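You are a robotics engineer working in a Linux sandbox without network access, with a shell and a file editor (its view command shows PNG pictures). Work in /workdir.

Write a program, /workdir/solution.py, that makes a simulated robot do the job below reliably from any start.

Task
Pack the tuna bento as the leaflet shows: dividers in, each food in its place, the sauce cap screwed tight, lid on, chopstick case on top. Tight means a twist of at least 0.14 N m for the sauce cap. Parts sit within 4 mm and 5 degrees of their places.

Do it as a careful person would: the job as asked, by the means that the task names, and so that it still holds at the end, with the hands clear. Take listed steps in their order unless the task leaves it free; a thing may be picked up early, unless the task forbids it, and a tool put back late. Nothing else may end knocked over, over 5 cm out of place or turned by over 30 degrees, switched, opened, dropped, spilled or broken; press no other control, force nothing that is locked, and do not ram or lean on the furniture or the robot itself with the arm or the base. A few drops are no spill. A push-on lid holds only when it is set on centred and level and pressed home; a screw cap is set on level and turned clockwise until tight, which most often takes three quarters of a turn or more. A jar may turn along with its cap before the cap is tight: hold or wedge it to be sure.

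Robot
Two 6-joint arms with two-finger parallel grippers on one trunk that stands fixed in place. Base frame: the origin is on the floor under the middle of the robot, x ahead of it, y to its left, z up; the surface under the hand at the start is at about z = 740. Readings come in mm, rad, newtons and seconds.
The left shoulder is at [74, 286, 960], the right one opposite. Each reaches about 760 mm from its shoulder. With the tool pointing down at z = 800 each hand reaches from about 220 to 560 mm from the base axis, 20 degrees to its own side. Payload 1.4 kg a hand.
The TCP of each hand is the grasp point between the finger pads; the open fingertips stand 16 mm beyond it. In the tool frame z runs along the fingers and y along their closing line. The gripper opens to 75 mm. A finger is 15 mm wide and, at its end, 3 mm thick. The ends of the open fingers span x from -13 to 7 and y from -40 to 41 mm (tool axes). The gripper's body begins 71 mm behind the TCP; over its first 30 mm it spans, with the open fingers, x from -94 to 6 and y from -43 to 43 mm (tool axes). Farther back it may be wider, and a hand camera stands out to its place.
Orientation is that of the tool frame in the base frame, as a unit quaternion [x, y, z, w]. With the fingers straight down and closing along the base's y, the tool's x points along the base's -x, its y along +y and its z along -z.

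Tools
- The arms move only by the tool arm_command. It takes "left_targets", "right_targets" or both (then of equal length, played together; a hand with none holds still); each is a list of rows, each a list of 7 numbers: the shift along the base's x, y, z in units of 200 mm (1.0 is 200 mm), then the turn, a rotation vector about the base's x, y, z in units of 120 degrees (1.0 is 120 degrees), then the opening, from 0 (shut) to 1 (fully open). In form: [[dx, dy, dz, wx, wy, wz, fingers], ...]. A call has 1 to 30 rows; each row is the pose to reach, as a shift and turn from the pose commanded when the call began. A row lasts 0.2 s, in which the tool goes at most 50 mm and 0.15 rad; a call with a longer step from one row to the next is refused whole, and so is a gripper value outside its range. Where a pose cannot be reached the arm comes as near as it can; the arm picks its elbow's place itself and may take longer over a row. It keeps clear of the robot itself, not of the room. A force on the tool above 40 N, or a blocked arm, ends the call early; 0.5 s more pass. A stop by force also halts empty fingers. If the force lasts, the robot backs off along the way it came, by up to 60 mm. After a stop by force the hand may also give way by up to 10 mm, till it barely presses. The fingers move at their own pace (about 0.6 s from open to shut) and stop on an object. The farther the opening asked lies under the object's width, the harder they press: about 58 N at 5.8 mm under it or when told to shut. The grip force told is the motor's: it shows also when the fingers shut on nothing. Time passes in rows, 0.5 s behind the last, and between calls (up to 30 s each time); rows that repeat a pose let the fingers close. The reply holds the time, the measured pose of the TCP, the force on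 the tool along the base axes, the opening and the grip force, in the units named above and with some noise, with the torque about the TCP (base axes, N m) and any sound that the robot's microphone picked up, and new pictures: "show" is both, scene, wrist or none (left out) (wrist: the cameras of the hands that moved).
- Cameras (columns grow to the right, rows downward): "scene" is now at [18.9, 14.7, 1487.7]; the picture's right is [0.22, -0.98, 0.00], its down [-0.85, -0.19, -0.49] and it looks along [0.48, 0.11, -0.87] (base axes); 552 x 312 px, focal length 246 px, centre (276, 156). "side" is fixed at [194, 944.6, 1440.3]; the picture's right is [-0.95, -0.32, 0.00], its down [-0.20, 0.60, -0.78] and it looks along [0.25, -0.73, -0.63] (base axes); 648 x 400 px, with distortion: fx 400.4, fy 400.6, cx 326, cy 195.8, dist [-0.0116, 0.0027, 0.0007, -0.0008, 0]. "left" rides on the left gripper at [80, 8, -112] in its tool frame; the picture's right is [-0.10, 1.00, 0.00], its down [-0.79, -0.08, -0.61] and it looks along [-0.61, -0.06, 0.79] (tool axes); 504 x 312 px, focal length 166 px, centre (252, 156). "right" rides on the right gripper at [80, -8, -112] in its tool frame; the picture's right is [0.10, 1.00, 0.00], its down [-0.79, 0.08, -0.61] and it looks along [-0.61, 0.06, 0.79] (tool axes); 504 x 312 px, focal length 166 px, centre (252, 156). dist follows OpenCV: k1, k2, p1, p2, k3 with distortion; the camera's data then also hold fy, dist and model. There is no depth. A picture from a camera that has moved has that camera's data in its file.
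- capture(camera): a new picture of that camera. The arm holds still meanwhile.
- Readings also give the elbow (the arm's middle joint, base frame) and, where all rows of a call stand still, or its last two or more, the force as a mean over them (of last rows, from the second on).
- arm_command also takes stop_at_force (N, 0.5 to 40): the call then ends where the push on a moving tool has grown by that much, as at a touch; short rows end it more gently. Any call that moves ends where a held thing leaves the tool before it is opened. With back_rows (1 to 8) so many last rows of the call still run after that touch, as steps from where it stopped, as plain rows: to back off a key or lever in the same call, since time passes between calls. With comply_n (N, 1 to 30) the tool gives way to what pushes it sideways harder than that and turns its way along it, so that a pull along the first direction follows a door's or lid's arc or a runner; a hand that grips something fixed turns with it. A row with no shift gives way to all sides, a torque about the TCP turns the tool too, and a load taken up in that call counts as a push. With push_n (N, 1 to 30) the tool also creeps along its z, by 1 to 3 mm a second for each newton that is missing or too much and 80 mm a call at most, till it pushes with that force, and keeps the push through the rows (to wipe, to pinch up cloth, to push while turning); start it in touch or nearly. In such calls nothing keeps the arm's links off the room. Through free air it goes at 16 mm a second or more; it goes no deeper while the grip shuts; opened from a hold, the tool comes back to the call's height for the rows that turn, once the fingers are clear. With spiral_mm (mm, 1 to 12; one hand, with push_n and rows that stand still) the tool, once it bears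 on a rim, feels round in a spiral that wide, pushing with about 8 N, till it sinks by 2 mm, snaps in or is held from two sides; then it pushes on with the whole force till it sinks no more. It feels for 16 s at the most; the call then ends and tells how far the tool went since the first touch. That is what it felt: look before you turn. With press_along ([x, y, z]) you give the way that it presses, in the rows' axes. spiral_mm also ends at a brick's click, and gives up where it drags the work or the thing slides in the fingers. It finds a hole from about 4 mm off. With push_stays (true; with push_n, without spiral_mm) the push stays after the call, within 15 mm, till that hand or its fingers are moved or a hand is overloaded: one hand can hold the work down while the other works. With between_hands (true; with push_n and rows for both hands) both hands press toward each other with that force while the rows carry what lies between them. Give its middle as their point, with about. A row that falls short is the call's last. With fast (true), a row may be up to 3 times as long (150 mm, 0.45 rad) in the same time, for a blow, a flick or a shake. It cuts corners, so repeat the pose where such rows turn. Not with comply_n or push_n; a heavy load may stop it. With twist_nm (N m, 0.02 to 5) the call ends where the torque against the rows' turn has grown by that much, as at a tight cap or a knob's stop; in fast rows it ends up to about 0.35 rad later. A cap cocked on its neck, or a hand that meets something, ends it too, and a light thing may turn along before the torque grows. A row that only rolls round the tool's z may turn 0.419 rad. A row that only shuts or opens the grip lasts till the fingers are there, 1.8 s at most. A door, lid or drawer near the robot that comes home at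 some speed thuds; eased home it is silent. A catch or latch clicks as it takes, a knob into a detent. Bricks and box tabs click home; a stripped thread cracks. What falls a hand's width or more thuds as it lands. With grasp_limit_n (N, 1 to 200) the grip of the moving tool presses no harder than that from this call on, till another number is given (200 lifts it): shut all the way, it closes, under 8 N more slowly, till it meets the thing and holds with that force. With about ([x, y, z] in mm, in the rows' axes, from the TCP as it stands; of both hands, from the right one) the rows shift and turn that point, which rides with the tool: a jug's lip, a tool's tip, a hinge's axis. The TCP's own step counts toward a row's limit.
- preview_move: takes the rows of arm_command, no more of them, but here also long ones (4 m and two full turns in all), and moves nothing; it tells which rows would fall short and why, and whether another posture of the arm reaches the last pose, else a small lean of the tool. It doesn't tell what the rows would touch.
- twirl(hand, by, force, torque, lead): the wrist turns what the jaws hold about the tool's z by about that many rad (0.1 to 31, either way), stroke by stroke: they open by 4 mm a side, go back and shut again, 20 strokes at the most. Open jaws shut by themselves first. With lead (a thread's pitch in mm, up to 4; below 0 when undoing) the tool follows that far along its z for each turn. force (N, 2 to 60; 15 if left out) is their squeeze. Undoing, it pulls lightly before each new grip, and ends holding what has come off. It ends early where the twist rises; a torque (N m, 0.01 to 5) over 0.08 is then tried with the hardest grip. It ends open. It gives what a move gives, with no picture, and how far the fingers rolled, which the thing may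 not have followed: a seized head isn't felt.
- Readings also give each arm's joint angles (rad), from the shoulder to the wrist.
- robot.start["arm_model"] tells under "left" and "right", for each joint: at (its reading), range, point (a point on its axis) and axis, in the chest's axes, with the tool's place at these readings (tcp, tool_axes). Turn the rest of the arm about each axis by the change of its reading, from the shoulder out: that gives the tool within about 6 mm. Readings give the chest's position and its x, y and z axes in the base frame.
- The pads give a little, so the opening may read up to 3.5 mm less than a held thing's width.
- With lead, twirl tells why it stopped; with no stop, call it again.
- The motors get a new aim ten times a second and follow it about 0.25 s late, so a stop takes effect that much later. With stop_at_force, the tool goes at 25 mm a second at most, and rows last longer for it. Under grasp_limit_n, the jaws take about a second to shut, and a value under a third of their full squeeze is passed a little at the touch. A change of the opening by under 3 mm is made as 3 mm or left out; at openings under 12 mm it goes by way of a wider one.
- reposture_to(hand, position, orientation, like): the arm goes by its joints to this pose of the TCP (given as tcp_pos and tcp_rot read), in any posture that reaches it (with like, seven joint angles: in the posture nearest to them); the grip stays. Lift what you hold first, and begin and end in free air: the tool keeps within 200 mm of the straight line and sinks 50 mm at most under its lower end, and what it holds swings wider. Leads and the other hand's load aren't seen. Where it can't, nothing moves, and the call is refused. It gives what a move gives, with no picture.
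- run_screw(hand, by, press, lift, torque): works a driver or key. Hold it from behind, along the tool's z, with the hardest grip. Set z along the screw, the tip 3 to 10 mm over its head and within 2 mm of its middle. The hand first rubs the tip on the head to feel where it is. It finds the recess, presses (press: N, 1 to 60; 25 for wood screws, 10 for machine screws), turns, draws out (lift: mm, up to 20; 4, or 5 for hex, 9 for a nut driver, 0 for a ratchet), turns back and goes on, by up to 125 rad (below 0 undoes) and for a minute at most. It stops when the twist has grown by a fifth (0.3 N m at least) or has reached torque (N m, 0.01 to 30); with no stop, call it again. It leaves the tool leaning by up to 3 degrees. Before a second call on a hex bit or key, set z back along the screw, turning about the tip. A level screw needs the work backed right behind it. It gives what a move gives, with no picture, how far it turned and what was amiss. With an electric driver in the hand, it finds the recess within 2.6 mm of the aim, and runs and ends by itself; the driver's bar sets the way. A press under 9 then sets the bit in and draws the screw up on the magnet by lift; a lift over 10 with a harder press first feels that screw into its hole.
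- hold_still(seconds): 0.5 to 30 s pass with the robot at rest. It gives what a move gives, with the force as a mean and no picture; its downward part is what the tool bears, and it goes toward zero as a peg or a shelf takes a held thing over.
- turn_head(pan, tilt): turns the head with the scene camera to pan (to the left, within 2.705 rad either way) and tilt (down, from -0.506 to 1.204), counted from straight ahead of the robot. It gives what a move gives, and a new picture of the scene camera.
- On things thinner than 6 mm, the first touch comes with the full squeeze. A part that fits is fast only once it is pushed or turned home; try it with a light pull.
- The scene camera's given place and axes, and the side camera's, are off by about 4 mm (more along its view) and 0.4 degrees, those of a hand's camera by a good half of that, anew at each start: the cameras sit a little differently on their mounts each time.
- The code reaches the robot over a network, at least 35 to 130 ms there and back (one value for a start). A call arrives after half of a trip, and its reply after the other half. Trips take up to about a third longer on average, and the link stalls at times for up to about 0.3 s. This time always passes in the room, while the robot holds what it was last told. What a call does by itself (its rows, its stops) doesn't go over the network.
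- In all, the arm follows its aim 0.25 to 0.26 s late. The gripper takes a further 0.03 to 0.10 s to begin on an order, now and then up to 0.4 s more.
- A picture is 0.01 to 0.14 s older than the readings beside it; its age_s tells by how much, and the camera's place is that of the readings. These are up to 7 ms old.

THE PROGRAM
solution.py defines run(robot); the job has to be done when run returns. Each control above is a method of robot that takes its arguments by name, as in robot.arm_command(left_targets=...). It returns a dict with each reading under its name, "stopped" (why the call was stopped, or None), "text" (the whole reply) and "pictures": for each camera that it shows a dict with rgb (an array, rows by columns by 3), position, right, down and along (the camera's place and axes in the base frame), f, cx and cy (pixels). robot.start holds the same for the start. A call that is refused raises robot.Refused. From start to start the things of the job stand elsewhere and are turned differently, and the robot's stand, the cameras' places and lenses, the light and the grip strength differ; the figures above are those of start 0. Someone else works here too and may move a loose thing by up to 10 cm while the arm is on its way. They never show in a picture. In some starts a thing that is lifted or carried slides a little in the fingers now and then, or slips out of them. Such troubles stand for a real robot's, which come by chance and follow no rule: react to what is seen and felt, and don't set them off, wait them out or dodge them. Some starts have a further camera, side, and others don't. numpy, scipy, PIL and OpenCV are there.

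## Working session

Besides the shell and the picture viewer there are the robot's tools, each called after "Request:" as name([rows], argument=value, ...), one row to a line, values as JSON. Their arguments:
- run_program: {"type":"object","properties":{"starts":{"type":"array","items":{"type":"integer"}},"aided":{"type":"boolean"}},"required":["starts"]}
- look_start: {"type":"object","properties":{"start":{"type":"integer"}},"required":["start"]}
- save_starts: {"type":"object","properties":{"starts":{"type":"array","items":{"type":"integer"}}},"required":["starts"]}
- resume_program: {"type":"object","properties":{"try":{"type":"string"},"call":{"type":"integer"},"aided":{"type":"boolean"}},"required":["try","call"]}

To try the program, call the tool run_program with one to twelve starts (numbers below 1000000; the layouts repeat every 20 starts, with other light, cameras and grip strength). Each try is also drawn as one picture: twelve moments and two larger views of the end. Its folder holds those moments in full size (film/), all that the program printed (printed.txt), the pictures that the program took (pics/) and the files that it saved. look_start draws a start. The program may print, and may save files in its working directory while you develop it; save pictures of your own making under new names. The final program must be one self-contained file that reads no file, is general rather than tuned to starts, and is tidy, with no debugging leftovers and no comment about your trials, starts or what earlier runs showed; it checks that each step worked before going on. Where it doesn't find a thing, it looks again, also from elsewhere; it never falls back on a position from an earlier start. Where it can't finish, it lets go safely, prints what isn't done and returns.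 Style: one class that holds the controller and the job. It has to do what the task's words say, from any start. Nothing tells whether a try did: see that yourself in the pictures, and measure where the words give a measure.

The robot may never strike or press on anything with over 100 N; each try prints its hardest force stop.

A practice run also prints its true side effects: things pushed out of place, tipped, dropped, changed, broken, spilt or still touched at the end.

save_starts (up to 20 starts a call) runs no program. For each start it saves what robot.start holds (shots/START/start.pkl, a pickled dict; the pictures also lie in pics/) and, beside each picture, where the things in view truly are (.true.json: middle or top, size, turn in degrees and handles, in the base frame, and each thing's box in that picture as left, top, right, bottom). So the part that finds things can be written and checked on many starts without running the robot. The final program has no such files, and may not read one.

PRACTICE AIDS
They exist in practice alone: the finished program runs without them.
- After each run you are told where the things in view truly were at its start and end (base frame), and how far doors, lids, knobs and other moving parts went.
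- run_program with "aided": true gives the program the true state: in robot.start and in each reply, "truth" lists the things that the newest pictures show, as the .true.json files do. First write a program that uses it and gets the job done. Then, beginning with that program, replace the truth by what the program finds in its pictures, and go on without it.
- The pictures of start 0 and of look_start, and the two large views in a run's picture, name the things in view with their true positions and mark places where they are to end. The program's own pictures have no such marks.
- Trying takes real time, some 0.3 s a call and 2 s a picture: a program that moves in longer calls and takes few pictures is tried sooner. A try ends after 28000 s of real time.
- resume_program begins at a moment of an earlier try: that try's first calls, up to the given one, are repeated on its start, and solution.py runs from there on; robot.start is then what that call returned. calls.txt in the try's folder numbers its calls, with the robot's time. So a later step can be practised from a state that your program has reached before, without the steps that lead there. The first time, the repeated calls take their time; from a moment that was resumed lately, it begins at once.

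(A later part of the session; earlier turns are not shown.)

```bash
cd /workdir && sed -n 250,352p src/40_job.py; cat tmp/h1.py
```

```text
        cap, pot = self.cap, self.pot
        cap.place = shift(z=19.3) @ pot.place
        if self.fetch(cap) is None:
            return
        arc = self.stroke(cap.place)
        seen = self.sees_pot(arc[0])
        if seen and self.misfit(pot)[0] < 14:
            self.capping = True
            self.turn_down(self.set_on(arc))
        elif self.capping:
            self.reshape_pot('closed pot')
            self.assume(pot, self.where(cap) @ shift(z=-12), self.cov[np.ix_(cap.rows, cap.rows)], 'left')
            cap.pose, cap.holder, cap.ignored = None, None, True
            self.capping = pot.seated = False
            if not seen:
                self.reach('left', self.over('left', shift(z=-12) @ arc[0], 'box', 45))
                self.turn_down(shift(z=-12) @ arc)
        else:
            pot.doubtful = True

    def cap_came_off(self):
        cap, pot = self.cap, self.pot
        self.assume(cap, self.where(pot) @ shift(z=12), self.cov[np.ix_(pot.rows, pot.rows)], 'left')
        self.reshape_pot('pot')
        self.assume(pot, self.where(self.box) @ pot.place, np.diag(FINE**2), 'box')
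        pot.doubtful = pot.tumbled = True
        raise RuntimeError('the pot does not hang on the cap')

    def seal_pot(self):
        """One step towards having the pot in its place with the cap tight; True once it is so."""
        if self.pot.kind == 'closed pot' and not self.tight:
            self.tight = self.tighten()
        elif self.fill() and not self.tight:
            self.close_pot()
        return self.tight and all(map(self.sits, self.packed))

    def tighten(self):
        """Lifts the pot by its cap; the right hand holds it while the left one twists.  True once the cap is tight."""
        pot = self.pot
        if self.fetch(pot) is None:
            return False
        self.reach('left', forward('left', SHOWING))
        self.look_at_load('left')
        axis = shift(z=-12) @ turn(2, yaw_of(inv(pot.pose) @ FLIP)) @ FLIP
        body = self.where(pot) @ axis
        turned = lambda angle: body @ turn(2, angle) @ inv(axis) @ inv(pot.pose)
        grip = lambda back, lower=0: (self.where(pot) @ axis @ turn(2, -0.9) @ turn(1, -np.pi / 2)
                                      @ shift(2.5 + lower, 0, -9 - back))
        self.approach('left', turned(-0.8))
        self.travel('right', self.joints_for('right', grip(130)), 62)
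        try:
            for back, lower in ((60, 0), (30, 0), (0, 0), (0, 3), (0, 6)):
                self.approach('right', grip(back, lower))
                self.aim('right', lambda: grip(back, lower), [pot], FINE * (1.3 + back / 30), 2)
                if not back and self.hold_pot():
                    return self.twist_tight(turned)
            raise RuntimeError('the right hand does not find the pot under the cap')
        finally:
            self.fingers('right', 62)
            self.slide('right', self.tool('right') @ shift(z=-130), 90)

    def hold_pot(self):
        """Closes the right hand on the pot.  It opens again if it meets the cap, which is wider."""
        width = self.fingers('right', 0, grasp_limit_n=30)
        if width < 5:
            self.cap_came_off()
        if not 30 < width < 35.9:
            self.fingers('right', 62)
        return 30 < width < 35.9

    def twist_tight(self, turned):
        """Twists stroke by stroke, till the torque has stopped the wrist twice at about the same angle."""
        stops = 0
        for _ in range(14):
            start = untwist(inv(turned(0)) @ self.tool('left'))[5]
            path = self.joints_for('left', turned(np.arange(start + 0.02, 0.1, 0.02)[:28]))
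            stopped = not self.follow('left', path, twist_nm=TIGHT)
            now = untwist(inv(turned(0)) @ self.tool('left'))[5]
            stops = stops + 1 if stopped and (not stops or now - start < 0.2) else int(stopped)
            if stops == 2:
                return True
            if now > -0.3:
                self.fingers('right', 50)
                self.approach('left', turned(-0.8))
                if not self.hold_pot():
                    break
        return False

    # ------------------------------------------------------------ getting things within reach

    def stand(self, thing):
        """Moves a small thing to the board near the left hand: upright if that can be done, else half way there or
        as it lies.  Returns whether a hand could take it."""
        upward = lambda: resting_frame(thing.shape, self.where(thing))[:3, 2]
        aims = [(np.eye(3)[2], False, 0)] + [(np.eye(3)[0], False, 0)] * bool(upward()[2] < -0.5)
        best, bound = None, 22
        for up, rough, extra in aims + [(upward(), True, 1 if upward()[2] > 0.5 else 6)]:
            goals = self.stands(thing, up)
            for hand in SIDE if bound > 4 or not rough else ():
                way = self.plan(hand, thing, goals, rough, bound - extra)
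                if way is not None:
                    best, bound = (way, up), way.cost + extra
        if best is not None:
import sys,pickle; sys.path.insert(0,'/workdir')
from lib import *
s=BentoPacker(SimpleNamespace(start=pickle.load(open('shots/0/start.pkl','rb'))))
x,y,z,yaw,roll=grid(np.arange(240,541,30),np.arange(-180,301,30),[885,930],np.arange(36)*np.pi/18,[-.7,-.35,0,.35,.7])
spots=shift(x,y,z)@turn(2,yaw)@turn(0,roll)
for sgn in(1,-1):
  for pitch in(-25,0,25):
    P=turn(0,sgn*np.pi/2); a,f=handles('short divider',P); G=grip_poses(a,f,np.c_[np.full(6,pitch*DEG),np.zeros((6,4))])[0][4]
    L=shift(-24,0,13)@FLIP
    cl=sum(s.awkwardness('left',backed(spots@L,up)) for up in(0,110)); cr=s.awkwardness('right',spots@G)+s.awkwardness('right',spots@G@shift(z=-70)); c=cl+cr+abs(roll)
    for k in np.argsort(c)[:2]: print(sgn,pitch,x[k],y[k],z[k],round(yaw[k]/DEG),roll[k],cl[k].round(2),cr[k].round(2),inverse('right',spots[k]@G).round(2),np.isfinite(c).sum(),(c<1.5).sum())
```

```bash
cd /workdir && cat src/35_hands.py
```

```text
    def set_room(self, rack):
        """The board, the table, the leaflet and the wall, by the pose of the long divider's place in the rack."""
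        rack = shift(*rack[:2, 3], BOARD_Z + 17) @ turn(2, yaw_of(rack))
        self.board = rack @ shift(57.6, 0, -22)
        self.floors = [(self.board, BOARD_HALF, 0), (shift(0, 0, TABLE_Z - 50), np.array([2e3, 2e3, 50]), 0)]
        self.fixtures = [(rack @ shift(x, y, -12), np.array([8.0, 7, 5]), 0)
                         for x, span in ((0, 70), (-38, 49), (-76, 49)) for y in (-span, span)]
        self.leaflet = (rack @ shift(278, 50, -27) @ turn(1, 28 * DEG) @ shift(10, 0, 165), np.array([10.0, 285, 140]), 0)
        self.fixtures += [self.leaflet, (rack @ shift(0, -800, 0), np.array([900.0, 100, 900]), 0),
                          (shift(0, 0, 700), np.array([165.0, 480, 195]), 0)]
        self.fixtures += [(shift(x, y, 900), np.array([radius, radius, height]), radius)
                          for x, y, radius, height in ((60, 300, 75.0, 140), (60, -300, 75.0, 140), (0, 0, 60.0, 700))]

    # ------------------------------------------------------------ choosing grips and spots

    def crowding(self, tools, widths, thing):
        """How hard it is for the open hand to get to these poses round the thing, and the best openings for it."""
        slack, balls = np.array([[1.5], [4], [7], [10]]), hand_points(0)
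        openings = np.minimum(widths + 2 * slack + np.zeros(len(tools)), 75)
        ways = backed(tools, np.array([0, 8, 20, 36])[:, None, None])
        gaps = (distances(carry(ways, opened(balls, openings)), self.solids([thing])) - balls[:, 3]).min(0)
        costs = 0.3 * (5 - gaps.min(-1)).clip(0) + 0.4 * (2.5 - gaps.min(-1)).clip(0) + 0.12 * (15 - gaps[..., -len(BODY_POINTS):].min(-1)).clip(0)
        costs = np.where(np.minimum.accumulate(gaps.min(-1)) > 0.5, costs + 0.08 * (10 - slack), np.inf)[1:]
        return costs.min(0), openings[1 + costs.argmin(0), np.arange(len(tools))]

    def rough_draws(self, hand, thing, anchors, figures):
        """Seeks grips that come at the thing askew, for where it lies at the end of the arm's reach."""
        low = np.array([-0.85, -0.42, -0.55, -1, 0] if thing.shape.small else [-0.7, 0, -0.26, 0, 0])
        high = np.array([1.25, 0.42, 0.55, 1, 1] if thing.shape.small else [0.9, 0, 0.26, 0, 0])
        rows, draws = self.rng.integers(len(anchors), size=4000), self.rng.uniform(low, high, (4000, 5))
        pose, balls, solids = self.where(thing), hand_points(0, 30), self.solids([thing])
        for step in (0.15, 0.1, 0.06, 0.04, 0.025, 0.015, 0.01):
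            poses, _, costs = grip_poses(anchors[rows], figures[rows], draws)
            tools = pose @ poses
            q = self.rough_joints(hand, tools)
            short = norm((forward(hand, inverse(hand, tools)) - tools)[:, :3, 3], axis=1)
            points = carry(tools, opened(balls, figures[rows, 0] + 14))
            gap, margin = (distances(points, solids) - balls[:, 3]).min(1), joint_margin(q)
            costs += 0.5 * short + stretch(q) + 4 * (0.3 - margin).clip(0) + 50 * (0.12 - margin).clip(0)
            costs += 0.4 * (5 - gap).clip(0) + (2.5 - gap).clip(0)
            best = np.argsort(costs)[:100]
            rows, draws = np.tile(rows[best], 15), np.tile(draws[best], (15, 1))
            draws[100:] = (draws[100:] + step * (high - low) * self.rng.standard_normal((1400, 5))).clip(low, high)
        return rows[:300], draws[:300]

    def grips(self, hand, thing, rough):
        """The grips that this hand can take on the thing, about in the order of their cost."""
        if thing.holder in SIDE:
            if thing.holder == hand:
                yield SimpleNamespace(held=inv(thing.pose), width=self.arms[hand].width, least=0, cost=0)
            return
        pose = self.where(thing)
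        anchors, figures = handles(thing.kind, pose)
        rows, pitch = grid(np.arange(len(anchors)), PITCHES)
        draws = np.c_[pitch, np.zeros((len(rows), 4))]
        if rough:
            rows, draws = map(np.concatenate, zip((rows, draws), self.rough_draws(hand, thing, anchors, figures)))
        poses, held, least = grip_poses(anchors[rows], figures[rows], draws)
        least += self.awkwardness(hand, pose @ poses) + 2.5 * thing.ambiguous * (figures[rows, 0] > 40)
        least[np.isinf(self.awkwardness(hand, backed(pose @ poses, HOVER)))] = np.inf
        for failed in thing.shunned:
            least += 1.5 * (norm(untwist(inv(failed) @ pose @ poses) / [20, 20, 20, 0.5, 0.5, 0.5], axis=1) < 1)
        order = np.argsort(least)[:np.isfinite(least).sum()]
        for first in range(0, len(order), 50):
            some = order[first:first + 50]
            costs, openings = self.crowding(pose @ poses[some], figures[rows[some], 0] + 14 * abs(draws[some, 1]), thing)
            for k, cost, opening in zip(some, costs, openings):
                if np.isfinite(cost):
                    yield SimpleNamespace(pose=poses[k], held=held[k], width=figures[rows[k], 0], opening=opening,
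                                          least=least[k], cost=least[k] + cost)

    def plan(self, hand, thing, goals, rough=False, bound=np.inf):
        """The cheapest way to take the thing and set it down at one of the poses that goals(grip) offers."""
        best, worst = None, 50 if thing.holder == hand and not thing.shape.small else np.inf
        for grip in islice(self.grips(hand, thing, rough), 600):
            if grip.least >= bound:
                break
            poses, costs = goals(grip)
            tools = poses @ grip.held
            costs = costs + grip.cost + self.awkwardness(hand, tools)
            some = np.argsort(costs)[:min(8, (costs < bound).sum())]
            if len(some):
                costs = (costs[some] + self.crowding(tools[some], grip.width, thing)[0].clip(0, worst)
                         + 0.3 * self.awkwardness(hand, shift(z=HOVER) @ tools[some]))
                if costs.min() < bound:
                    bound = costs.min()
                    best = SimpleNamespace(hand=hand, grip=grip, goal=poses[some[costs.argmin()]], cost=bound)
        return best

    def seats(self, thing):
        """The goals that put the thing in its place in the box.  The cap also has to be turned there."""
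        poses = self.where(self.box) @ thing.place @ turn(2, np.arange(0, 2 * np.pi, thing.shape.period or np.pi / 12))
        free, rate = (0.11, 35) if thing.kind in CAPPED else (0.3 if thing.shape.period else 0.15, 8)

        def goals(grip):
            cramped = thing is self.cap and max(14 - (self.awkwardness('left', poses @ grip.held) < 1).sum(), 0)
            return poses, rate * max(tilt_of(grip.held @ FLIP) - free, 0) + 0.45 * cramped

        return goals

    def stands(self, thing, up):
        """The goals that stand a small thing on the board for the left hand, with this axis of it upward."""
        spots = carry(self.board, np.c_[tuple(grid(np.arange(-138, 139, 12), np.arange(-410, 411, 12), [5]))])
        room = distances(spots + [0, 0, 6], self.solids([thing], floor=False))
        costs = (norm(spots[:, :2] - [60, 300], axis=1) - 400).clip(0) / 60 + (48 - room).clip(0) / 8
        costs += (55 - distances(spots, [(self.where(self.box), self.box.shape.half + 20, 0)])).clip(0) / 10
        costs = np.where(room > 32, costs, np.inf)
        if thing.holder != 'left':
            costs += (norm(spots[:, :2] - [60, -300], axis=1) - 440).clip(0) / 80
        chosen = []
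        while len(chosen) < 14 and np.isfinite(costs.min()):
            chosen.append(np.r_[spots[costs.argmin()], costs.min()])
            costs[norm(spots - chosen[-1][:3], axis=1) < 35] = np.inf
        x, y, z, costs = np.reshape(chosen, (-1, 4)).T[..., None]
        heading, incline, pitch = grid(np.arange(18) * np.pi / 9, [0, -0.3, 0.3][:3 if thing.ambiguous else 1], PITCHES)
        tools, corners = turn(2, heading) @ turn(0, incline) @ turn(1, pitch) @ FLIP, corner_points(thing.shape)

        def goals(grip):
            turns = tools @ inv(grip.held)
            turns[:, :3, 3] = 0
            lean = np.arccos((turns[:, 2, :3] @ up).clip(-1, 1))
            some = lean < np.where(incline, 0.15, 0.42)
            poses = shift(x, y, z - carry(turns[some], corners)[..., 2].min(1)) @ turns[some]
            return poses.reshape(-1, 4, 4), (costs + (6 * lean + abs(incline))[some]).ravel()

        return goals

    def flat_poses(self, thing, ys):
        """Poses in which a large thing lies level with the board, about the left arm."""
        x, y, yaw = grid(np.arange(-175, 171, 15), ys, np.arange(12) * np.pi / 12)
        return self.board @ shift(x, y, 5 + thing.shape.half[2]) @ turn(2, yaw)

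    def footprint(self, thing, poses):
        x, y, z = thing.shape.half
        return carry(poses, np.c_[tuple(grid(np.linspace(-x, x, 13), np.linspace(-y, y, int(y / 10) + 2), [7 - z]))])

    def sidings(self, thing, taken, gone=()):
        """Poses in which the lid or the case lies safely out of the way, and their costs.  taken holds further
        things with the poses that they are to have; those that are gone don't count where they are now."""
        poses = self.flat_poses(thing, np.arange(-150, 640, 15))
        far = norm(poses[:, :2, 3] - [60, 300], axis=1)
        corners = carry(poses, corner_points(thing.shape, 999))
        local, beyond = carry(inv(self.board), corners), self.beyond_board(corners).max(1)
        on_table = (local[..., 1].min(1) > BOARD_HALF[1] + 8) & (local[..., 1].max(1) < 730)
        on_board = (beyond < -4) | (self.beyond_board(poses[:, :3, 3]) < -45)
        costs = (far - 450).clip(0) / 60 + 0.7 * (on_board & (beyond > 0))
        poses[on_table, 2, 3] += TABLE_Z - BOARD_Z
        keep = (on_table & (local[..., 0].min(1) > -178) | on_board) & (far < 620)
        solids = self.solids([thing, *gone], floor=False) + [(pose, other.shape.half, 0) for other, pose in taken]
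        room = distances(self.footprint(thing, poses[keep]), solids).min(1)
        return poses[keep][room > 12], (costs[keep] + (30 - room).clip(0) / 12)[room > 12]

    def clearing(self, berth, things):
        """What it costs to get these things out of the way of a box at this pose, and where they would go."""
        cost, taken = 0, [(self.box, berth)]
        for k, thing in enumerate(things):
            poses, costs = self.sidings(thing, taken, things[:k])
            if not len(poses):
                return np.inf, taken
            cost, taken = cost + costs.min(), taken + [(thing, poses[costs.argmin()])]
        return cost, taken

    def box_costs(self, poses):
        """How hard it would be for the left hand to fill a box at these poses."""
        u, v, heading = np.array([(u, v, heading) for v in (-43, 43) for u, heading in (
            (-99, 0), (-63, np.pi), (63, 0), (99, np.pi))]).T
        tools = poses[:, None, None] @ shift(u, v) @ turn(2, heading) @ turn(1, np.array([[0], [0.2], [-0.2]])) @ FLIP
        costs = self.awkwardness('left', tools) + [[0], [0.5], [0.5]]
        across = poses[:, None, None] @ shift([-40, 40], 0, 13) @ turn(2, np.array([[1], [-1]]) * np.pi / 2) @ FLIP
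        costs = np.c_[costs.min(1), self.awkwardness('left', across).min(1)].clip(0, 8)
        return 2 * costs.mean(1) + costs.max(1)

    # ------------------------------------------------------------ taking and setting down

    def confirm(self, view, thing):
        """Observes the thing, allowing for a small shift if it isn't where it was."""
        if self.observe(view, thing):
            return True
        before, size = self.cov.copy(), thing.shape.half.max()
        if thing.holder in SIDE:
            self.cov[np.ix_(thing.rows, thing.rows)] += 25 * self.arms[thing.holder].sliding
        else:
            flat = thing.shape.small or self.beyond_board(carry(self.where(thing), corner_points(thing.shape, 60))).max() < 0
            self.loosen(thing, 5, *(0, 0) if flat else (2, 2 / size), 4 / size)
        if self.observe(view, thing):
            return True
        self.cov = before
        return False

    def mistrust(self, thing):
        """Something is amiss at this thing: it is to be looked at anew, and so is what may have got next to it."""
        for other in self.known():
            near = norm((self.where(other) - self.where(thing))[:3, 3]) < 150
            other.doubtful = other.doubtful or other is thing or near and other.shape.small and other.holder is None

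    def obscure(self, thing, hand):
        """A red divider doesn't show against the box's red lining, and the fingers hide too much of a food that they hold."""
        if thing.kind.endswith('divider'):
            return self.in_box(carry(self.where(thing), corner_points(thing.shape, 60))).any()
        return thing.holder == hand and thing.shape.small and thing.kind not in CAPPED

    def look(self, hand, needed=(), others=()):
        """Takes a picture in which the needed things have to be seen; the others are observed if they show."""
        view = self.picture(hand)
        for thing in others:
            if self.obscure(thing, hand):
                continue
            if thing.holder == hand or self.shown(view, thing) > 0.4:
                self.confirm(view, thing)
        for thing in needed:
            if not self.confirm(view, thing):
                thing.doubtful = True
                raise RuntimeError(f'the {thing.kind} is not where it was')
        return view

    def look_round(self, view, point, without):
        """Checks on the small things near this point."""
        for thing in self.known(without):
            loose = thing.holder not in SIDE and (not thing.seated or thing is self.pot)
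            if thing.shape.small and loose and norm(self.where(thing)[:2, 3] - point[:2]) < 85:
                if self.shown(view, thing) > 0.85 and not self.confirm(view, thing) and thing.holder is None:
                    thing.doubtful = True

    def aim(self, hand, target, watch, tolerance=FINE, looks=3):
        """Brings the tool to target(), looking anew at the watched things after each move."""
        self.look(hand, others=watch)
        for _ in range(looks):
            if abs(self.miss(hand, target()) / tolerance).max() < 1.2:
                break
            self.settle(hand, target(), tolerance)
            self.look(hand, others=watch)

    def reach(self, hand, tool, opening=None):
        self.use(hand)
        if not self.travel(hand, self.joints_for(hand, tool), opening):
            raise RuntimeError(f'the {hand} hand finds no free way')

    def approach(self, hand, tool, speed=50):
        if not self.slide(hand, tool, speed):
            raise RuntimeError(f'the {hand} hand was stopped on its way')

    def withdraw(self, hand, distance=HOVER):
        if not self.slide(hand, backed(self.tool(hand), distance)):
            self.slide(hand, backed(self.tool(hand), distance / 2) @ shift(z=-distance / 2))

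    def fingers(self, hand, opening, **options):
        arm = self.arms[hand]
        if arm.command is None:
            self.regain_command(hand)
        self.play(hand, [arm.command] * 3, opening, **options)
        return arm.width

    def grasp(self, hand, thing, grip):
        """Closes on the thing; its pose is from now on kept in the tool's frame."""
        arm, askew = self.arms[hand], abs(untwist(inv(grip.pose) @ grip.held)[3:])
        width = self.fingers(hand, 0, grasp_limit_n=SQUEEZE.get(thing.kind, SOFT_SQUEEZE))
        give = 5 if thing.kind in SQUEEZE else 9
        if not max(grip.width - give, 0.8) < width < grip.width + 3.5 + 25 * askew.sum():
            self.fingers(hand, grip.opening)
            self.mistrust(thing)
            raise RuntimeError(f'the fingers did not close on the {thing.kind} as they should')
        slip = untwist(inv(self.tool(hand)) @ self.where(thing) @ grip.pose) * [1, 0, 1, 0, 1, 0]
        pose = twist(slip) @ inv(grip.held)
        lever = np.eye(6)
        lever[:3, 3:] = np.cross(pose[:3, 3], np.eye(3))
        lever = np.kron(np.eye(2), pose[:3, :3].T) @ lever
        size = max(thing.shape.half.max(), 25)
        wobble = np.array([0.5 / size + 0.005, 1.2 / size, 0.3 / size]) + 0.7 * askew
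        cov, arm.sliding = (lever @ np.diag(np.square(spreads)) @ lever.T
                            for spreads in ([0.8, 0.4, 0.9, *wobble], [0.4, 0.1, 1.0, 0.002, 0.9 / size, 0.002]))
        for each in (cov, arm.sliding) * (not thing.shape.period):
            each[5], each[:, 5] = 0, 0
        self.assume(thing, self.tool(hand) @ pose, cov, hand)
        arm.hold = max(0.55 * grip.width if grip.width > 10 else 0, 0.7)
        if thing.kind == 'rice ball' and askew.sum() >= 0.1:
            thing.ambiguous = True
        if thing.ambiguous and grip.width < 40:
            self.gauge(thing, grip, askew.sum() < 0.1)
        thing.tumbled, thing.doubtful, thing.seated, thing.shunned = False, False, False, []

    def gauge(self, thing, grip, straight_on):
        """A thing that looks the same on its side is then narrower between the pads.  One that is held by its
        corners is wider; it is taken to be rolled a little, so that it gets set down off that edge."""
        arm, roll = self.arms[thing.holder], np.eye(4)
        width = arm.width + 0.25 * arm.squeeze
        if width > 2 * thing.shape.half[0] + 2:
            roll = turn(1, 0.3)
        elif straight_on:
            thing.ambiguous = False
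            roll = turn(1, np.pi / 2 * ((width < NARROW[thing.kind]) != (grip.width < NARROW[thing.kind])))
        axes, cov = np.kron(np.eye(2), roll[:3, :3]), self.cov[np.ix_(thing.rows, thing.rows)]
        self.assume(thing, self.where(thing) @ roll, axes.T @ cov @ axes, thing.holder)
        arm.sliding = axes.T @ arm.sliding @ axes

    def find_end(self, hand, divider):
        """Looks straight down on a divider's end, which tells where it is along its length."""
        eye = (inv(self.where(divider)) @ self.tool(hand) @ CAMERA_MOUNT[hand])[0, 3]
        way = self.where(divider)[:3, 0] * (np.sign(eye) * (divider.shape.half[0] + 8) - eye)
        self.slide(hand, shift(*way) @ self.tool(hand))
        view = self.look(hand, [divider])
        off = lengthwise(view, divider.shape, inv(self.camera(view)) @ self.where(divider))
        if abs(off) > 2:
            divider.pose = divider.pose @ shift(off)
            self.cov[divider.rows[0], divider.rows[0]] += 6

    def take(self, thing, way):
        """Comes down on the thing and closes the fingers on it."""
        hand, grip = way.hand, way.grip
        at = lambda up: backed(self.where(thing) @ grip.pose, up)
        by_box = thing is not self.box and distances(at(0)[:3, 3], [(self.where(self.box), self.box.shape.half, 0)]) < 59
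        watch = [self.box] * bool(by_box) + [thing]
        self.reach(hand, at(HOVER), grip.opening)
        fresh, self.examined = self.examined is thing, None
        view = self.look(hand, [thing] * (not fresh), watch if fresh else watch[:-1])
        self.look_round(view, self.where(thing)[:3, 3], [thing])
        if thing in self.dividers and not fallen(thing.kind, self.where(thing)):
            self.find_end(hand, thing)
        if np.isinf(self.crowding(at(0)[None], grip.width, thing)[0] + self.awkwardness(hand, at(0))):
            raise RuntimeError(f'the {thing.kind} has to be taken another way')
        thing.shunned.append(at(0))
        top = carry(self.where(thing), corner_points(thing.shape))[:, 2].max()
        near = min(top + 7 - (at(0) @ [0, 0, 16, 1])[2], HOVER - 10)
        self.approach(hand, at(near))
        self.aim(hand, lambda: at(near), watch, FINE * max(1, (grip.opening - grip.width) / 9))
        self.approach(hand, at(0), 40)
        self.aim(hand, lambda: at(0), watch, FINE * 1.3, 1)
        if norm(self.miss(hand, at(0))[:3]) > 6:
            self.mistrust(thing)
            raise RuntimeError(f'the fingers do not get round the {thing.kind}')
        thing.origin = self.where(thing)
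        self.grasp(hand, thing, grip)

    def pick(self, thing, way):
        if thing.holder != way.hand:
            self.take(thing, way)
            self.withdraw(way.hand, HOVER + 25 * (thing is self.box))
            self.arms[way.hand].lifted = self.tool(way.hand)
            if not self.obscure(thing, way.hand):
                self.look_at_load(way.hand)

    def look_at_load(self, hand, needed=()):
        """Things may slide in the fingers on the way: sees anew how the held one lies."""
        thing = self.held(hand)
        self.cov[np.ix_(thing.rows, thing.rows)] += self.arms[hand].sliding
        return self.look(hand, needed, [thing])

    def over(self, hand, goal, holder, up):
        """The tool's pose that holds its load this far over a goal, given in the holder's frame."""
        return self.frame(holder) @ shift(z=up) @ goal @ inv(self.held(hand).pose)

    def release(self, hand, goal, holder, sideways):
        """Lets go of the load, which is taken to come to rest level at about the goal, and draws back."""
        thing, arm = self.held(hand), self.arms[hand]
        cost, opening = self.crowding(self.tool(hand)[None] @ shift(z=-2), arm.width, thing)
        goal, size = self.frame(holder) @ goal, thing.shape.half.max()
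        level, height = levelled(thing.shape, goal)
        pose = shift(*self.where(thing)[:2, 3], carry(goal, corner_points(thing.shape))[:, 2].min() + height)
        pose = pose @ turn(2, yaw_of(self.where(thing) @ inv(goal))) @ shift(*-level[:3, 3]) @ level
        self.assume(thing, pose, self.spread(thing, pose, sideways, 0.5, min(0.6 / size, 0.01), sideways / size), holder)
        if holder == 'box':
            self.loosen(self.box, 0.5, 0, 0, 0.004)
        self.fingers(hand, opening[0] if np.isfinite(cost[0]) else arm.width + 7)
        self.withdraw(hand)

    def set_down(self, hand, goal):
        """Sets the load down on the board or the table."""
        thing = self.held(hand)
        self.reach(hand, self.over(hand, goal, None, HOVER + 25 * (thing is self.box)))
        self.take_bearings(self.look_at_load(hand))
        if thing is self.box:
            goal = shift(*0.7 * (goal - self.where(thing))[:2, 3]) @ goal
        self.approach(hand, self.over(hand, goal, None, 8))
        if thing is not self.box:
            self.settle(hand, self.over(hand, goal, None, 8), FINE * [3, 3, 1.3, 3, 3, 3])
        self.approach(hand, self.over(hand, goal, None, -3 * (thing is self.box)), 25)
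        self.leave(hand, goal)

    def leave(self, hand, goal):
        """Lets go of the load on the board or the table, and sees that it stays there."""
        thing = self.held(hand)
        self.release(hand, goal, None, 4)
        if not thing.shape.small:
            pose = self.where(thing)
            self.assume(thing, *self.resting(thing, pose, levelled(thing.shape, pose)[1])[0])
        thing.doubtful = thing.tumbled = not self.confirm(self.picture(hand), thing)
```

```bash
cd /workdir && cat src/18_grips.py; cat src/00_head.py
```

```text
# ---------------------------------------------------------------- grips and places

HOVER = 55.0
FINE = np.array([1.0, 1.0, 1.5, 0.02, 0.02, 0.02])
PITCHES = np.array([-45, -35, -25, -16, -8, 0, 8, 16, 25, 33, 40, 45, 48]) * DEG
# Where things are taken if not across their middle: x, y, z, the hand's heading, width, depth of the tips, cost.
HANDLES = {
    'box': [(0, y, 20, heading, 4.6, 16, 0) for y in (-85.8, 85.8) for heading in (0, 180)]
    + [(x, y, 20, heading, 4.6, 16, 0.8) for x in (-121.5, 121.5) for y in (-25, 25) for heading in (90, 270)],
    'divided box': [(0, y, 20, heading, 4.6, 16, 0) for y in (-85.8, 85.8) for heading in (0, 180)],
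    'long divider': [(34, 0, 13, 180, 5, 16, 0), (-34, 0, 13, 0, 5, 16, 0)],
    'short divider': [(x, 0, 13, heading, 5, 16, 0.5 * ((x > 0) == (heading == 0)))
                      for x in (-24, 24) for heading in (0, 180)],
    'lid': [(0, 0, 5, heading, 33, 3.5, 0) for heading in (0, 180)]
    + [(0, y, 5, heading, 3.6, 3.5, 3) for y in (-14.7, 14.7) for heading in (0, 180)],
    'case': [(side * x, 0, 0, heading, 22, 4, cost) for side, heading in ((1, 0), (-1, 180))
             for x, cost in ((0, 0), (60, 0.5), (85, 1.4), (-60, 1.7), (-85, 2.4))],
    'closed pot': [(0, 0, 12, heading, 38.8, 3.5, 0) for heading in range(0, 360, 15)],
}
SQUEEZE = {'box': 58, 'divided box': 58, 'long divider': 58, 'short divider': 58, 'lid': 30, 'case': 25, 'pot': 15,
           'cap': 45, 'closed pot': 30}
SOFT_SQUEEZE = 1.2
CAPPED = ('cap', 'closed pot')
# Things that look the same on their side, and the width below which they lie so between the pads.
NARROW = {'rice ball': 29.85, 'omelette': 24.0}
# The leaflet's places: x to the right and y to the back for someone who faces the gold fan, and the turn.
PLACES = {'long divider': [(0, 0, 0)], 'short divider': [(-40.2, 0, 90), (40.2, 0, 90)],
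          'tuna': [(-24.5, 43, 0), (24.5, 43, 0), (0, 43, 0)], 'omelette': [(64, 43, 0), (98, 43, 0)],
          'rice ball': [(-99, 43, 0), (-63, 43, 0)], 'ginger cup': [(18.75, -43, 0)], 'bean cup': [(-18.75, -43, 0)],
          'roll': [(-99, -43, 0), (-63, -43, 0)], 'pot': [(81, -43, 0)], 'lid': [(0, 0, 0)], 'case': [(0, 0, 0)]}
# The left arm's joint angles at which it shows the pot to the right hand, and the twist that it gives the cap.
SHOWING, TIGHT = np.array([-0.35, 0.52, 1.7, 0.15, -0.55, 0]), 0.2


def resting_frame(shape, pose):
    """The turn, in a thing's own frame, whose z is the axis that points most nearly up."""
    up = pose[2, :3]
    if abs(up[2]) > norm(up[:2]):
        return turn(1, np.pi * (up[2] < 0))
    heading = np.arctan2(up[1], up[0])
    return turn(2, np.round(heading / (np.pi / 2)) * np.pi / 2 if shape.period else heading) @ turn(1, np.pi / 2)


def levelled(shape, pose):
    """The pose set level on the side that is lowest, with the middle at z = 0, and the middle's height over that side."""
    rest = resting_frame(shape, pose)
    level = shift(*pose[:2, 3]) @ turn(2, yaw_of(pose @ rest)) @ inv(rest)
    return level, abs(level[2, :3]) @ shape.half if shape.period else shape.half[2 * int(abs(level[2, 2]) > 0.5)]


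def handles(kind, pose):
    """Where a thing that lies like this can be taken: poses in its frame whose y is the closing line, and for
    each the width, the depth of the fingertips, the cost, and how far along and up the grip may be shifted."""
    shape = SHAPES[kind]
    rest = resting_frame(shape, pose) if shape.small else np.eye(4)
    half = abs(rest[:3, :3].T) @ shape.half if shape.period else np.roll(shape.half, int(abs(rest[2, 2]) < 0.5))
    circular = not shape.period and abs(rest[2, 2]) > 0.5
    if fallen(kind, pose):
        rest = inv(pose) @ shift(*pose[:3, 3]) @ turn(2, yaw_of(pose))
        rows = [(x, 0, x * pose[2, 0] - 17 * abs(pose[2, 2]), 180 * (x < 0), 34 * abs(pose[2, 1]), 1, 0, 0, 0)
                for x in (-75, -62, -25, 25, 62, 75)]
    elif kind in HANDLES and (shape.period or circular):
        rows = [row + (0, 0) for row in HANDLES[kind]]
    else:
        deepest = max(half[2] - 4.5, 3)
        rows = [(0, 0, 0, heading, 2 * half[int(heading % 180 == 0)], depth, 0.1 * (deepest - depth),
                 max(half[int(heading % 180 > 0)] - 9, 0) * (not circular), 0.3 * half[2])
                for heading in range(0, 360, 15 if circular else 90) for depth in {deepest, 3, 0.5}]
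    x, y, z, heading, *figures = np.array(rows).T
    return rest @ shift(x, y, z) @ turn(2, heading * DEG), np.array(figures).T


def grip_poses(anchors, figures, draws):
    """The tool's poses for grips at these handles, the same once the pads have set the thing straight between
    them, and their costs.  A draw is pitch, skew, incline and the shares of the shifts along and up."""
    (_, depth, cost, along, rise), (pitch, skew, incline, *shares) = figures.T, draws.T
    corner = (7 * abs(np.sin(pitch)) - depth * (1 - np.cos(pitch))).clip(0) * (rise == 0)
    along, rise = along * shares[0], rise * shares[1]
    anchors, hand = anchors @ shift(along, 0, rise + corner), turn(1, pitch) @ FLIP @ shift(2.5, 0, depth - 16)
    return (anchors @ turn(2, skew) @ turn(0, incline) @ hand, anchors @ turn(0, incline / 2 * (rise > 0)) @ hand,
            cost + 1.2 * abs(pitch) + 4 * abs(skew) + 4 * abs(incline) + 0.15 * rise
            + np.interp(abs(along), [0, 8, 16], [0, 0.5, 4.5]))


def backed(tools, distance):
    """The tool's poses drawn upward by this distance, in the plane of its fingers."""
    way = unit([0, 0, 1] - tools[..., :3, 1] * tools[..., 2:3, 1]) * np.asarray(distance)[..., None]
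    return shift(*np.moveaxis(way, -1, 0)) @ tools



def either_way(poses, costs):
    """The goals for a large thing that may have these poses or be turned end for end."""
    return lambda grip: (np.r_[poses, poses @ turn(2, np.pi)], np.r_[costs, costs])

"""Packs the tuna bento as its leaflet shows.

The left arm assembles; the right arm hands it the things that lie beyond its reach.  The arms' readings
are a few degrees off, so one Kalman filter estimates their errors together with the places of all things,
from the edges of known shapes in the hand cameras' pictures.  Lengths are in mm, angles in rad.
"""
from contextlib import suppress
from itertools import islice
from types import SimpleNamespace

import cv2
import numpy as np
from numpy.linalg import inv, norm
from scipy.spatial.transform import Rotation

DEG = np.pi / 180
TABLE_Z, BOARD_Z = 740.0, 750.0
BOARD_HALF = np.array([161.4, 441, 5])


# ---------------------------------------------------------------- rigid poses (4 x 4, any leading axes)

def shift(x=0.0, y=0.0, z=0.0):
    out = np.zeros(np.broadcast(x, y, z).shape + (4, 4)) + np.eye(4)
    out[..., 0, 3], out[..., 1, 3], out[..., 2, 3] = x, y, z
    return out


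def turn(axis, angle):
    a, b = (axis + 1) % 3, (axis + 2) % 3
    out = np.zeros(np.shape(angle) + (4, 4)) + np.eye(4)
    out[..., a, a] = out[..., b, b] = np.cos(angle)
    out[..., b, a], out[..., a, b] = np.sin(angle), -np.sin(angle)
    return out


def twist(step):
    """The pose for a shift and a rotation vector."""
    step = np.array(step, float)
    out = shift(step[..., 0], step[..., 1], step[..., 2])
    spin = Rotation.from_rotvec(step[..., 3:].reshape(-1, 3))
    out[..., :3, :3] = spin.as_matrix().reshape(step.shape[:-1] + (3, 3))
    return out


def untwist(pose):
    spin = Rotation.from_matrix(pose[..., :3, :3].reshape(-1, 3, 3)).as_rotvec()
    return np.concatenate([pose[..., :3, 3], spin.reshape(pose.shape[:-2] + (3,))], -1)


def carry(pose, points):
    return points @ np.swapaxes(pose[..., :3, :3], -1, -2) + pose[..., None, :3, 3]


def unit(vectors):
    return vectors / (norm(vectors, axis=-1, keepdims=True) + 1e-9)


def yaw_of(pose):
    return np.arctan2(pose[..., 1, 0] - pose[..., 0, 1], pose[..., 0, 0] + pose[..., 1, 1])


def tilt_of(pose):
    return np.arccos(np.clip(pose[..., 2, 2], -1, 1))


def wrap(angle, period=2 * np.pi):
    return (angle + period / 2) % period - period / 2


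def grid(*axes):
    """All combinations of the axes' values, one flat array for each axis."""
    return [values.ravel() for values in np.meshgrid(*axes, indexing='ij')]
```

```bash
cd /workdir && cat src/30_plan.py; python tmp/h1.py; cat tmp/ed.py
```

```text
    # ------------------------------------------------------------ keeping clear

    def solids(self, without=(), floor=True, room=True):
        solids = self.fixtures + self.floors * floor if room else []
        for thing in self.known(without):
            if thing.holder not in SIDE and not (thing.holder == 'box' and self.box in without):
                pose, shape = self.where(thing), thing.shape
                corner = 0 if shape.period else shape.half[0]
                solids += [(pose @ shift(*middle), half, corner) for middle, half in [*shape.boxes, *shape.panes]]
        return solids

    def clearance(self, tools, balls, without=(), floor=True):
        return (distances(carry(tools, balls[:, :3]), self.solids(without, floor)) - balls[:, 3]).min(-1)

    def held(self, hand):
        return next((thing for thing in self.things if thing.holder == hand), None)

    def bulk(self, hand, opening):
        """Balls for the hand with what it holds."""
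        thing, balls = self.held(hand), hand_points(opening, 8)
        if thing is None:
            balls = np.r_[balls, hand_points(opening / 3, 12)[:-len(BODY_POINTS)]]
        else:
            load = carry(thing.pose, corner_points(thing.shape))
            balls = np.r_[balls, np.c_[load, np.full(len(load), 12 * (thing is self.box))]]
        return balls

    def rough_joints(self, hand, tools):
        errors = self.arms[hand].errors
        return inverse(hand, tools) - errors[:6] - errors[6:12] * [0, 10, 5, 1, 0, 0]

    def awkwardness(self, hand, tools):
        """How near these poses are to the ends of the arm's reach; infinite beyond them."""
        q = self.rough_joints(hand, tools)
        margin = joint_margin(q)
        return np.where(margin > 0.07, (0.3 - margin).clip(0) * 4 + stretch(q), np.inf)

    def route(self, hand, goal, balls, margin):
        """Joint angles to pass on the way to these, so that the hand keeps clear; None if there are none."""
        arm = self.arms[hand]
        ends = np.array([arm.goal, goal])
        tools = true_tool(hand, ends, 0, arm.errors)
        room = np.minimum(self.clearance(tools, balls), margin)
        inward = unit([60, 300 * SIDE[hand]] - tools[:, :2, 3])
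        ways = [ends]
        for rise, pull in sorted(zip(*grid([0, 20, 45, 75, 110, 160, 220], [0, 40, 100, 170])), key=sum):
            raised = shift(*(pull * inward).T, tools[:, 2, 3].max() + rise - tools[:, 2, 3]) @ tools
            above = np.clip(self.joints_for(hand, raised), JOINT_LOW + 0.05, JOINT_HIGH - 0.05)
            ways.append(np.r_[ends[:1], above, ends[1:]])
        for way in ways:
            path = np.vstack([np.linspace(a, b, int((abs(b - a) * JOINT_LEVER).sum() / 15) + 2)
                              for a, b in zip(way, way[1:])])
            gone = np.r_[0, np.cumsum(norm(np.diff(path, axis=0) * JOINT_LEVER, axis=1))]
            needed = np.minimum(np.minimum(room[0] + 0.15 * gone, room[1] + 0.15 * (gone[-1] - gone)), margin) - 2
            if (self.clearance(true_tool(hand, path, 0, arm.errors), balls) > needed).all():
                return way[1:]
        return None

    def travel(self, hand, goal, opening=None):
        """Takes the arm to these joint angles through free air."""
        arm = self.arms[hand]
        for _ in range(3):
            if arm.command is None:
                self.regain_command(hand)
            width = arm.width if self.held(hand) else max(arm.width, opening or 0)
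            way = self.route(hand, goal, self.bulk(hand, width), arm.margin)
            if way is None:
                return False
            pace, opening = (0.6, None) if self.held(hand) else (1.0, opening)
            if self.follow(hand, self.sweep(hand, way, pace), opening):
                return True
        return False

    def slide(self, hand, tool, speed=60, rest=2, **options):
        """Moves the tool straight to this pose, at about so many mm a second."""
        arm = self.arms[hand]
        if arm.command is None:
            self.regain_command(hand)
        path = self.joints_for(hand, straight(true_tool(hand, arm.goal, arm.slack, arm.errors), tool, speed / 5))
        if joint_margin(path[-1]) < -0.01:
            return None
        return self.follow(hand, np.clip(path, JOINT_LOW, JOINT_HIGH), rest=rest, **options)

    def park(self, hand):
        if abs(self.arms[hand].q - PARKED[hand]).max() > 0.1:
            self.travel(hand, PARKED[hand], 75)

    def use(self, hand):
        """Gets the other arm out of this one's way, unless it is handing a divider over."""
        for other in SIDE:
            if other != hand and not (other == 'right' and self.held(other) in self.dividers):
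                self.park(other)

    # ------------------------------------------------------------ choosing views

    def outlooks(self, hand, points, heights, count=9000):
        """Random poses in reach near these points, and which points each one's camera sees beside the fingers."""
        draw = lambda low, high: self.rng.uniform(low, high, count)
        x, y, _ = points[self.rng.integers(len(points), size=count)].T
        reach = heights[1] - BOARD_Z
        tools = (shift(x + draw(-reach - 60, reach / 2), y + draw(-reach - 60, reach + 60), draw(*heights))
                 @ turn(2, draw(-np.pi, np.pi)) @ turn(0, draw(-0.4, 0.4)) @ turn(1, draw(-0.7, 0.5)) @ FLIP)
        tools = tools[self.awkwardness(hand, tools) < 1]
        return tools, in_sight(hand, tools, points)

    def calibrate(self, hand, count=7):
        """Learns the arm's errors from views of the box's rim in postures that differ much.

        If the views disagree, an early one has misled the filter, and it begins anew.
        """
        self.use(hand)
        arm, visited, misses, start = self.arms[hand], [self.arms[hand].q], 0, self.snapshot()
        for _ in range(4 * count):
            if misses > 1 and len(visited) < 6:
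                self.restore(*start)
                visited, misses, arm.margin = visited[:1], 0, 45
            rim = carry(self.box.pose, corner_points(self.box.shape, 60))
            tools, shows = self.outlooks(hand, rim[rim[:, 2] > self.box.pose[2, 3]], (850, 1000), 14000)
            best = np.argsort(-shows.mean(1), kind='stable')[:150]
            best = best[self.clearance(tools[best], self.bulk(hand, 75)) > arm.margin]
            share = shows[best].mean(1)
            q = self.joints_for(hand, tools[best[share >= min(0.75, 0.9 * share.max(initial=0))]])
            novelty = norm((q[:, None] - np.array(visited)) * [2, 1.5, 1.5, 2, 2, 0.6], axis=2).min(1)
            goal = q[np.argmax(novelty - 0.2 * abs(q - arm.q).max(1))]
            if self.travel(hand, goal, 75):
                view = self.picture(hand)
                misses += 1
                if self.observe(view, self.box):
                    visited, misses = visited + [goal], misses - 1
                    arm.margin = max(15, 45 - 8 * (len(visited) - 1))
                    steep = unit((self.camera(view) - self.dividers[0].pose)[:3, 3])[2] > 0.6
                    if len(visited) > 4 and steep and self.shown(view, self.dividers[0]) > 0.7:
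                        self.observe(view, self.dividers[0])
            if len(visited) > count:
                return
        raise RuntimeError(f'the {hand} hand does not see the box where it is expected')

1 -25 240 -180 885 0 -0.7 0.0 inf [ 0.91  1.65  1.41  2.77 -0.86 -2.22] 0 0
1 -25 240 -180 885 0 -0.35 0.0 inf [ 0.97  1.45  1.36  2.5  -0.98 -1.93] 0 0
1 0 240 -180 885 0 -0.7 0.0 inf [ 0.74  1.75  0.99  2.86 -0.6  -2.19] 0 0
1 0 240 -180 885 0 -0.35 0.0 inf [ 0.8   1.58  0.96  2.64 -0.72 -1.89] 0 0
1 25 240 -180 885 0 -0.7 0.0 inf [ 0.58  1.9   0.47  3.02 -0.35 -2.18] 0 0
1 25 240 -180 885 0 -0.35 0.0 inf [ 0.63  1.78  0.44  2.85 -0.45 -1.88] 0 0
-1 -25 240 30 885 20 -0.35 0.0 0.0 [ 0.59  0.41  2.46 -0.83  0.81 -1.07] 2400 2003
-1 -25 300 90 885 10 -0.35 0.0 0.0 [ 0.65  0.55  2.24 -0.83  0.6  -1.19] 2400 2003
-1 0 240 60 885 0 -0.35 0.0 0.0 [ 0.59  0.46  2.32 -0.63  0.9  -1.1 ] 1165 988
-1 0 240 90 885 10 -0.35 0.0 0.0 [ 0.66  0.59  2.06 -0.41  0.98 -0.99] 1165 988
-1 25 330 -30 885 340 -0.7 0.0 0.0 [ 0.25  0.65  1.64  0.78  0.95 -0.43] 320 185
-1 25 240 -30 930 340 -0.7 0.0 0.0 [ 0.32  0.26  2.03  0.68  0.94 -0.55] 320 185
import os; os.chdir('/workdir')
def sub(path, old, new):
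    s=open(path).read(); assert old in s, (path, old[:60]); open(path,'w').write(s.replace(old,new,1))
def between(path, a, b, new):
    s=open(path).read(); i=s.index(a); j=s.index(b,i) if b else len(s); open(path,'w').write(s[:i]+new+s[j:])
```

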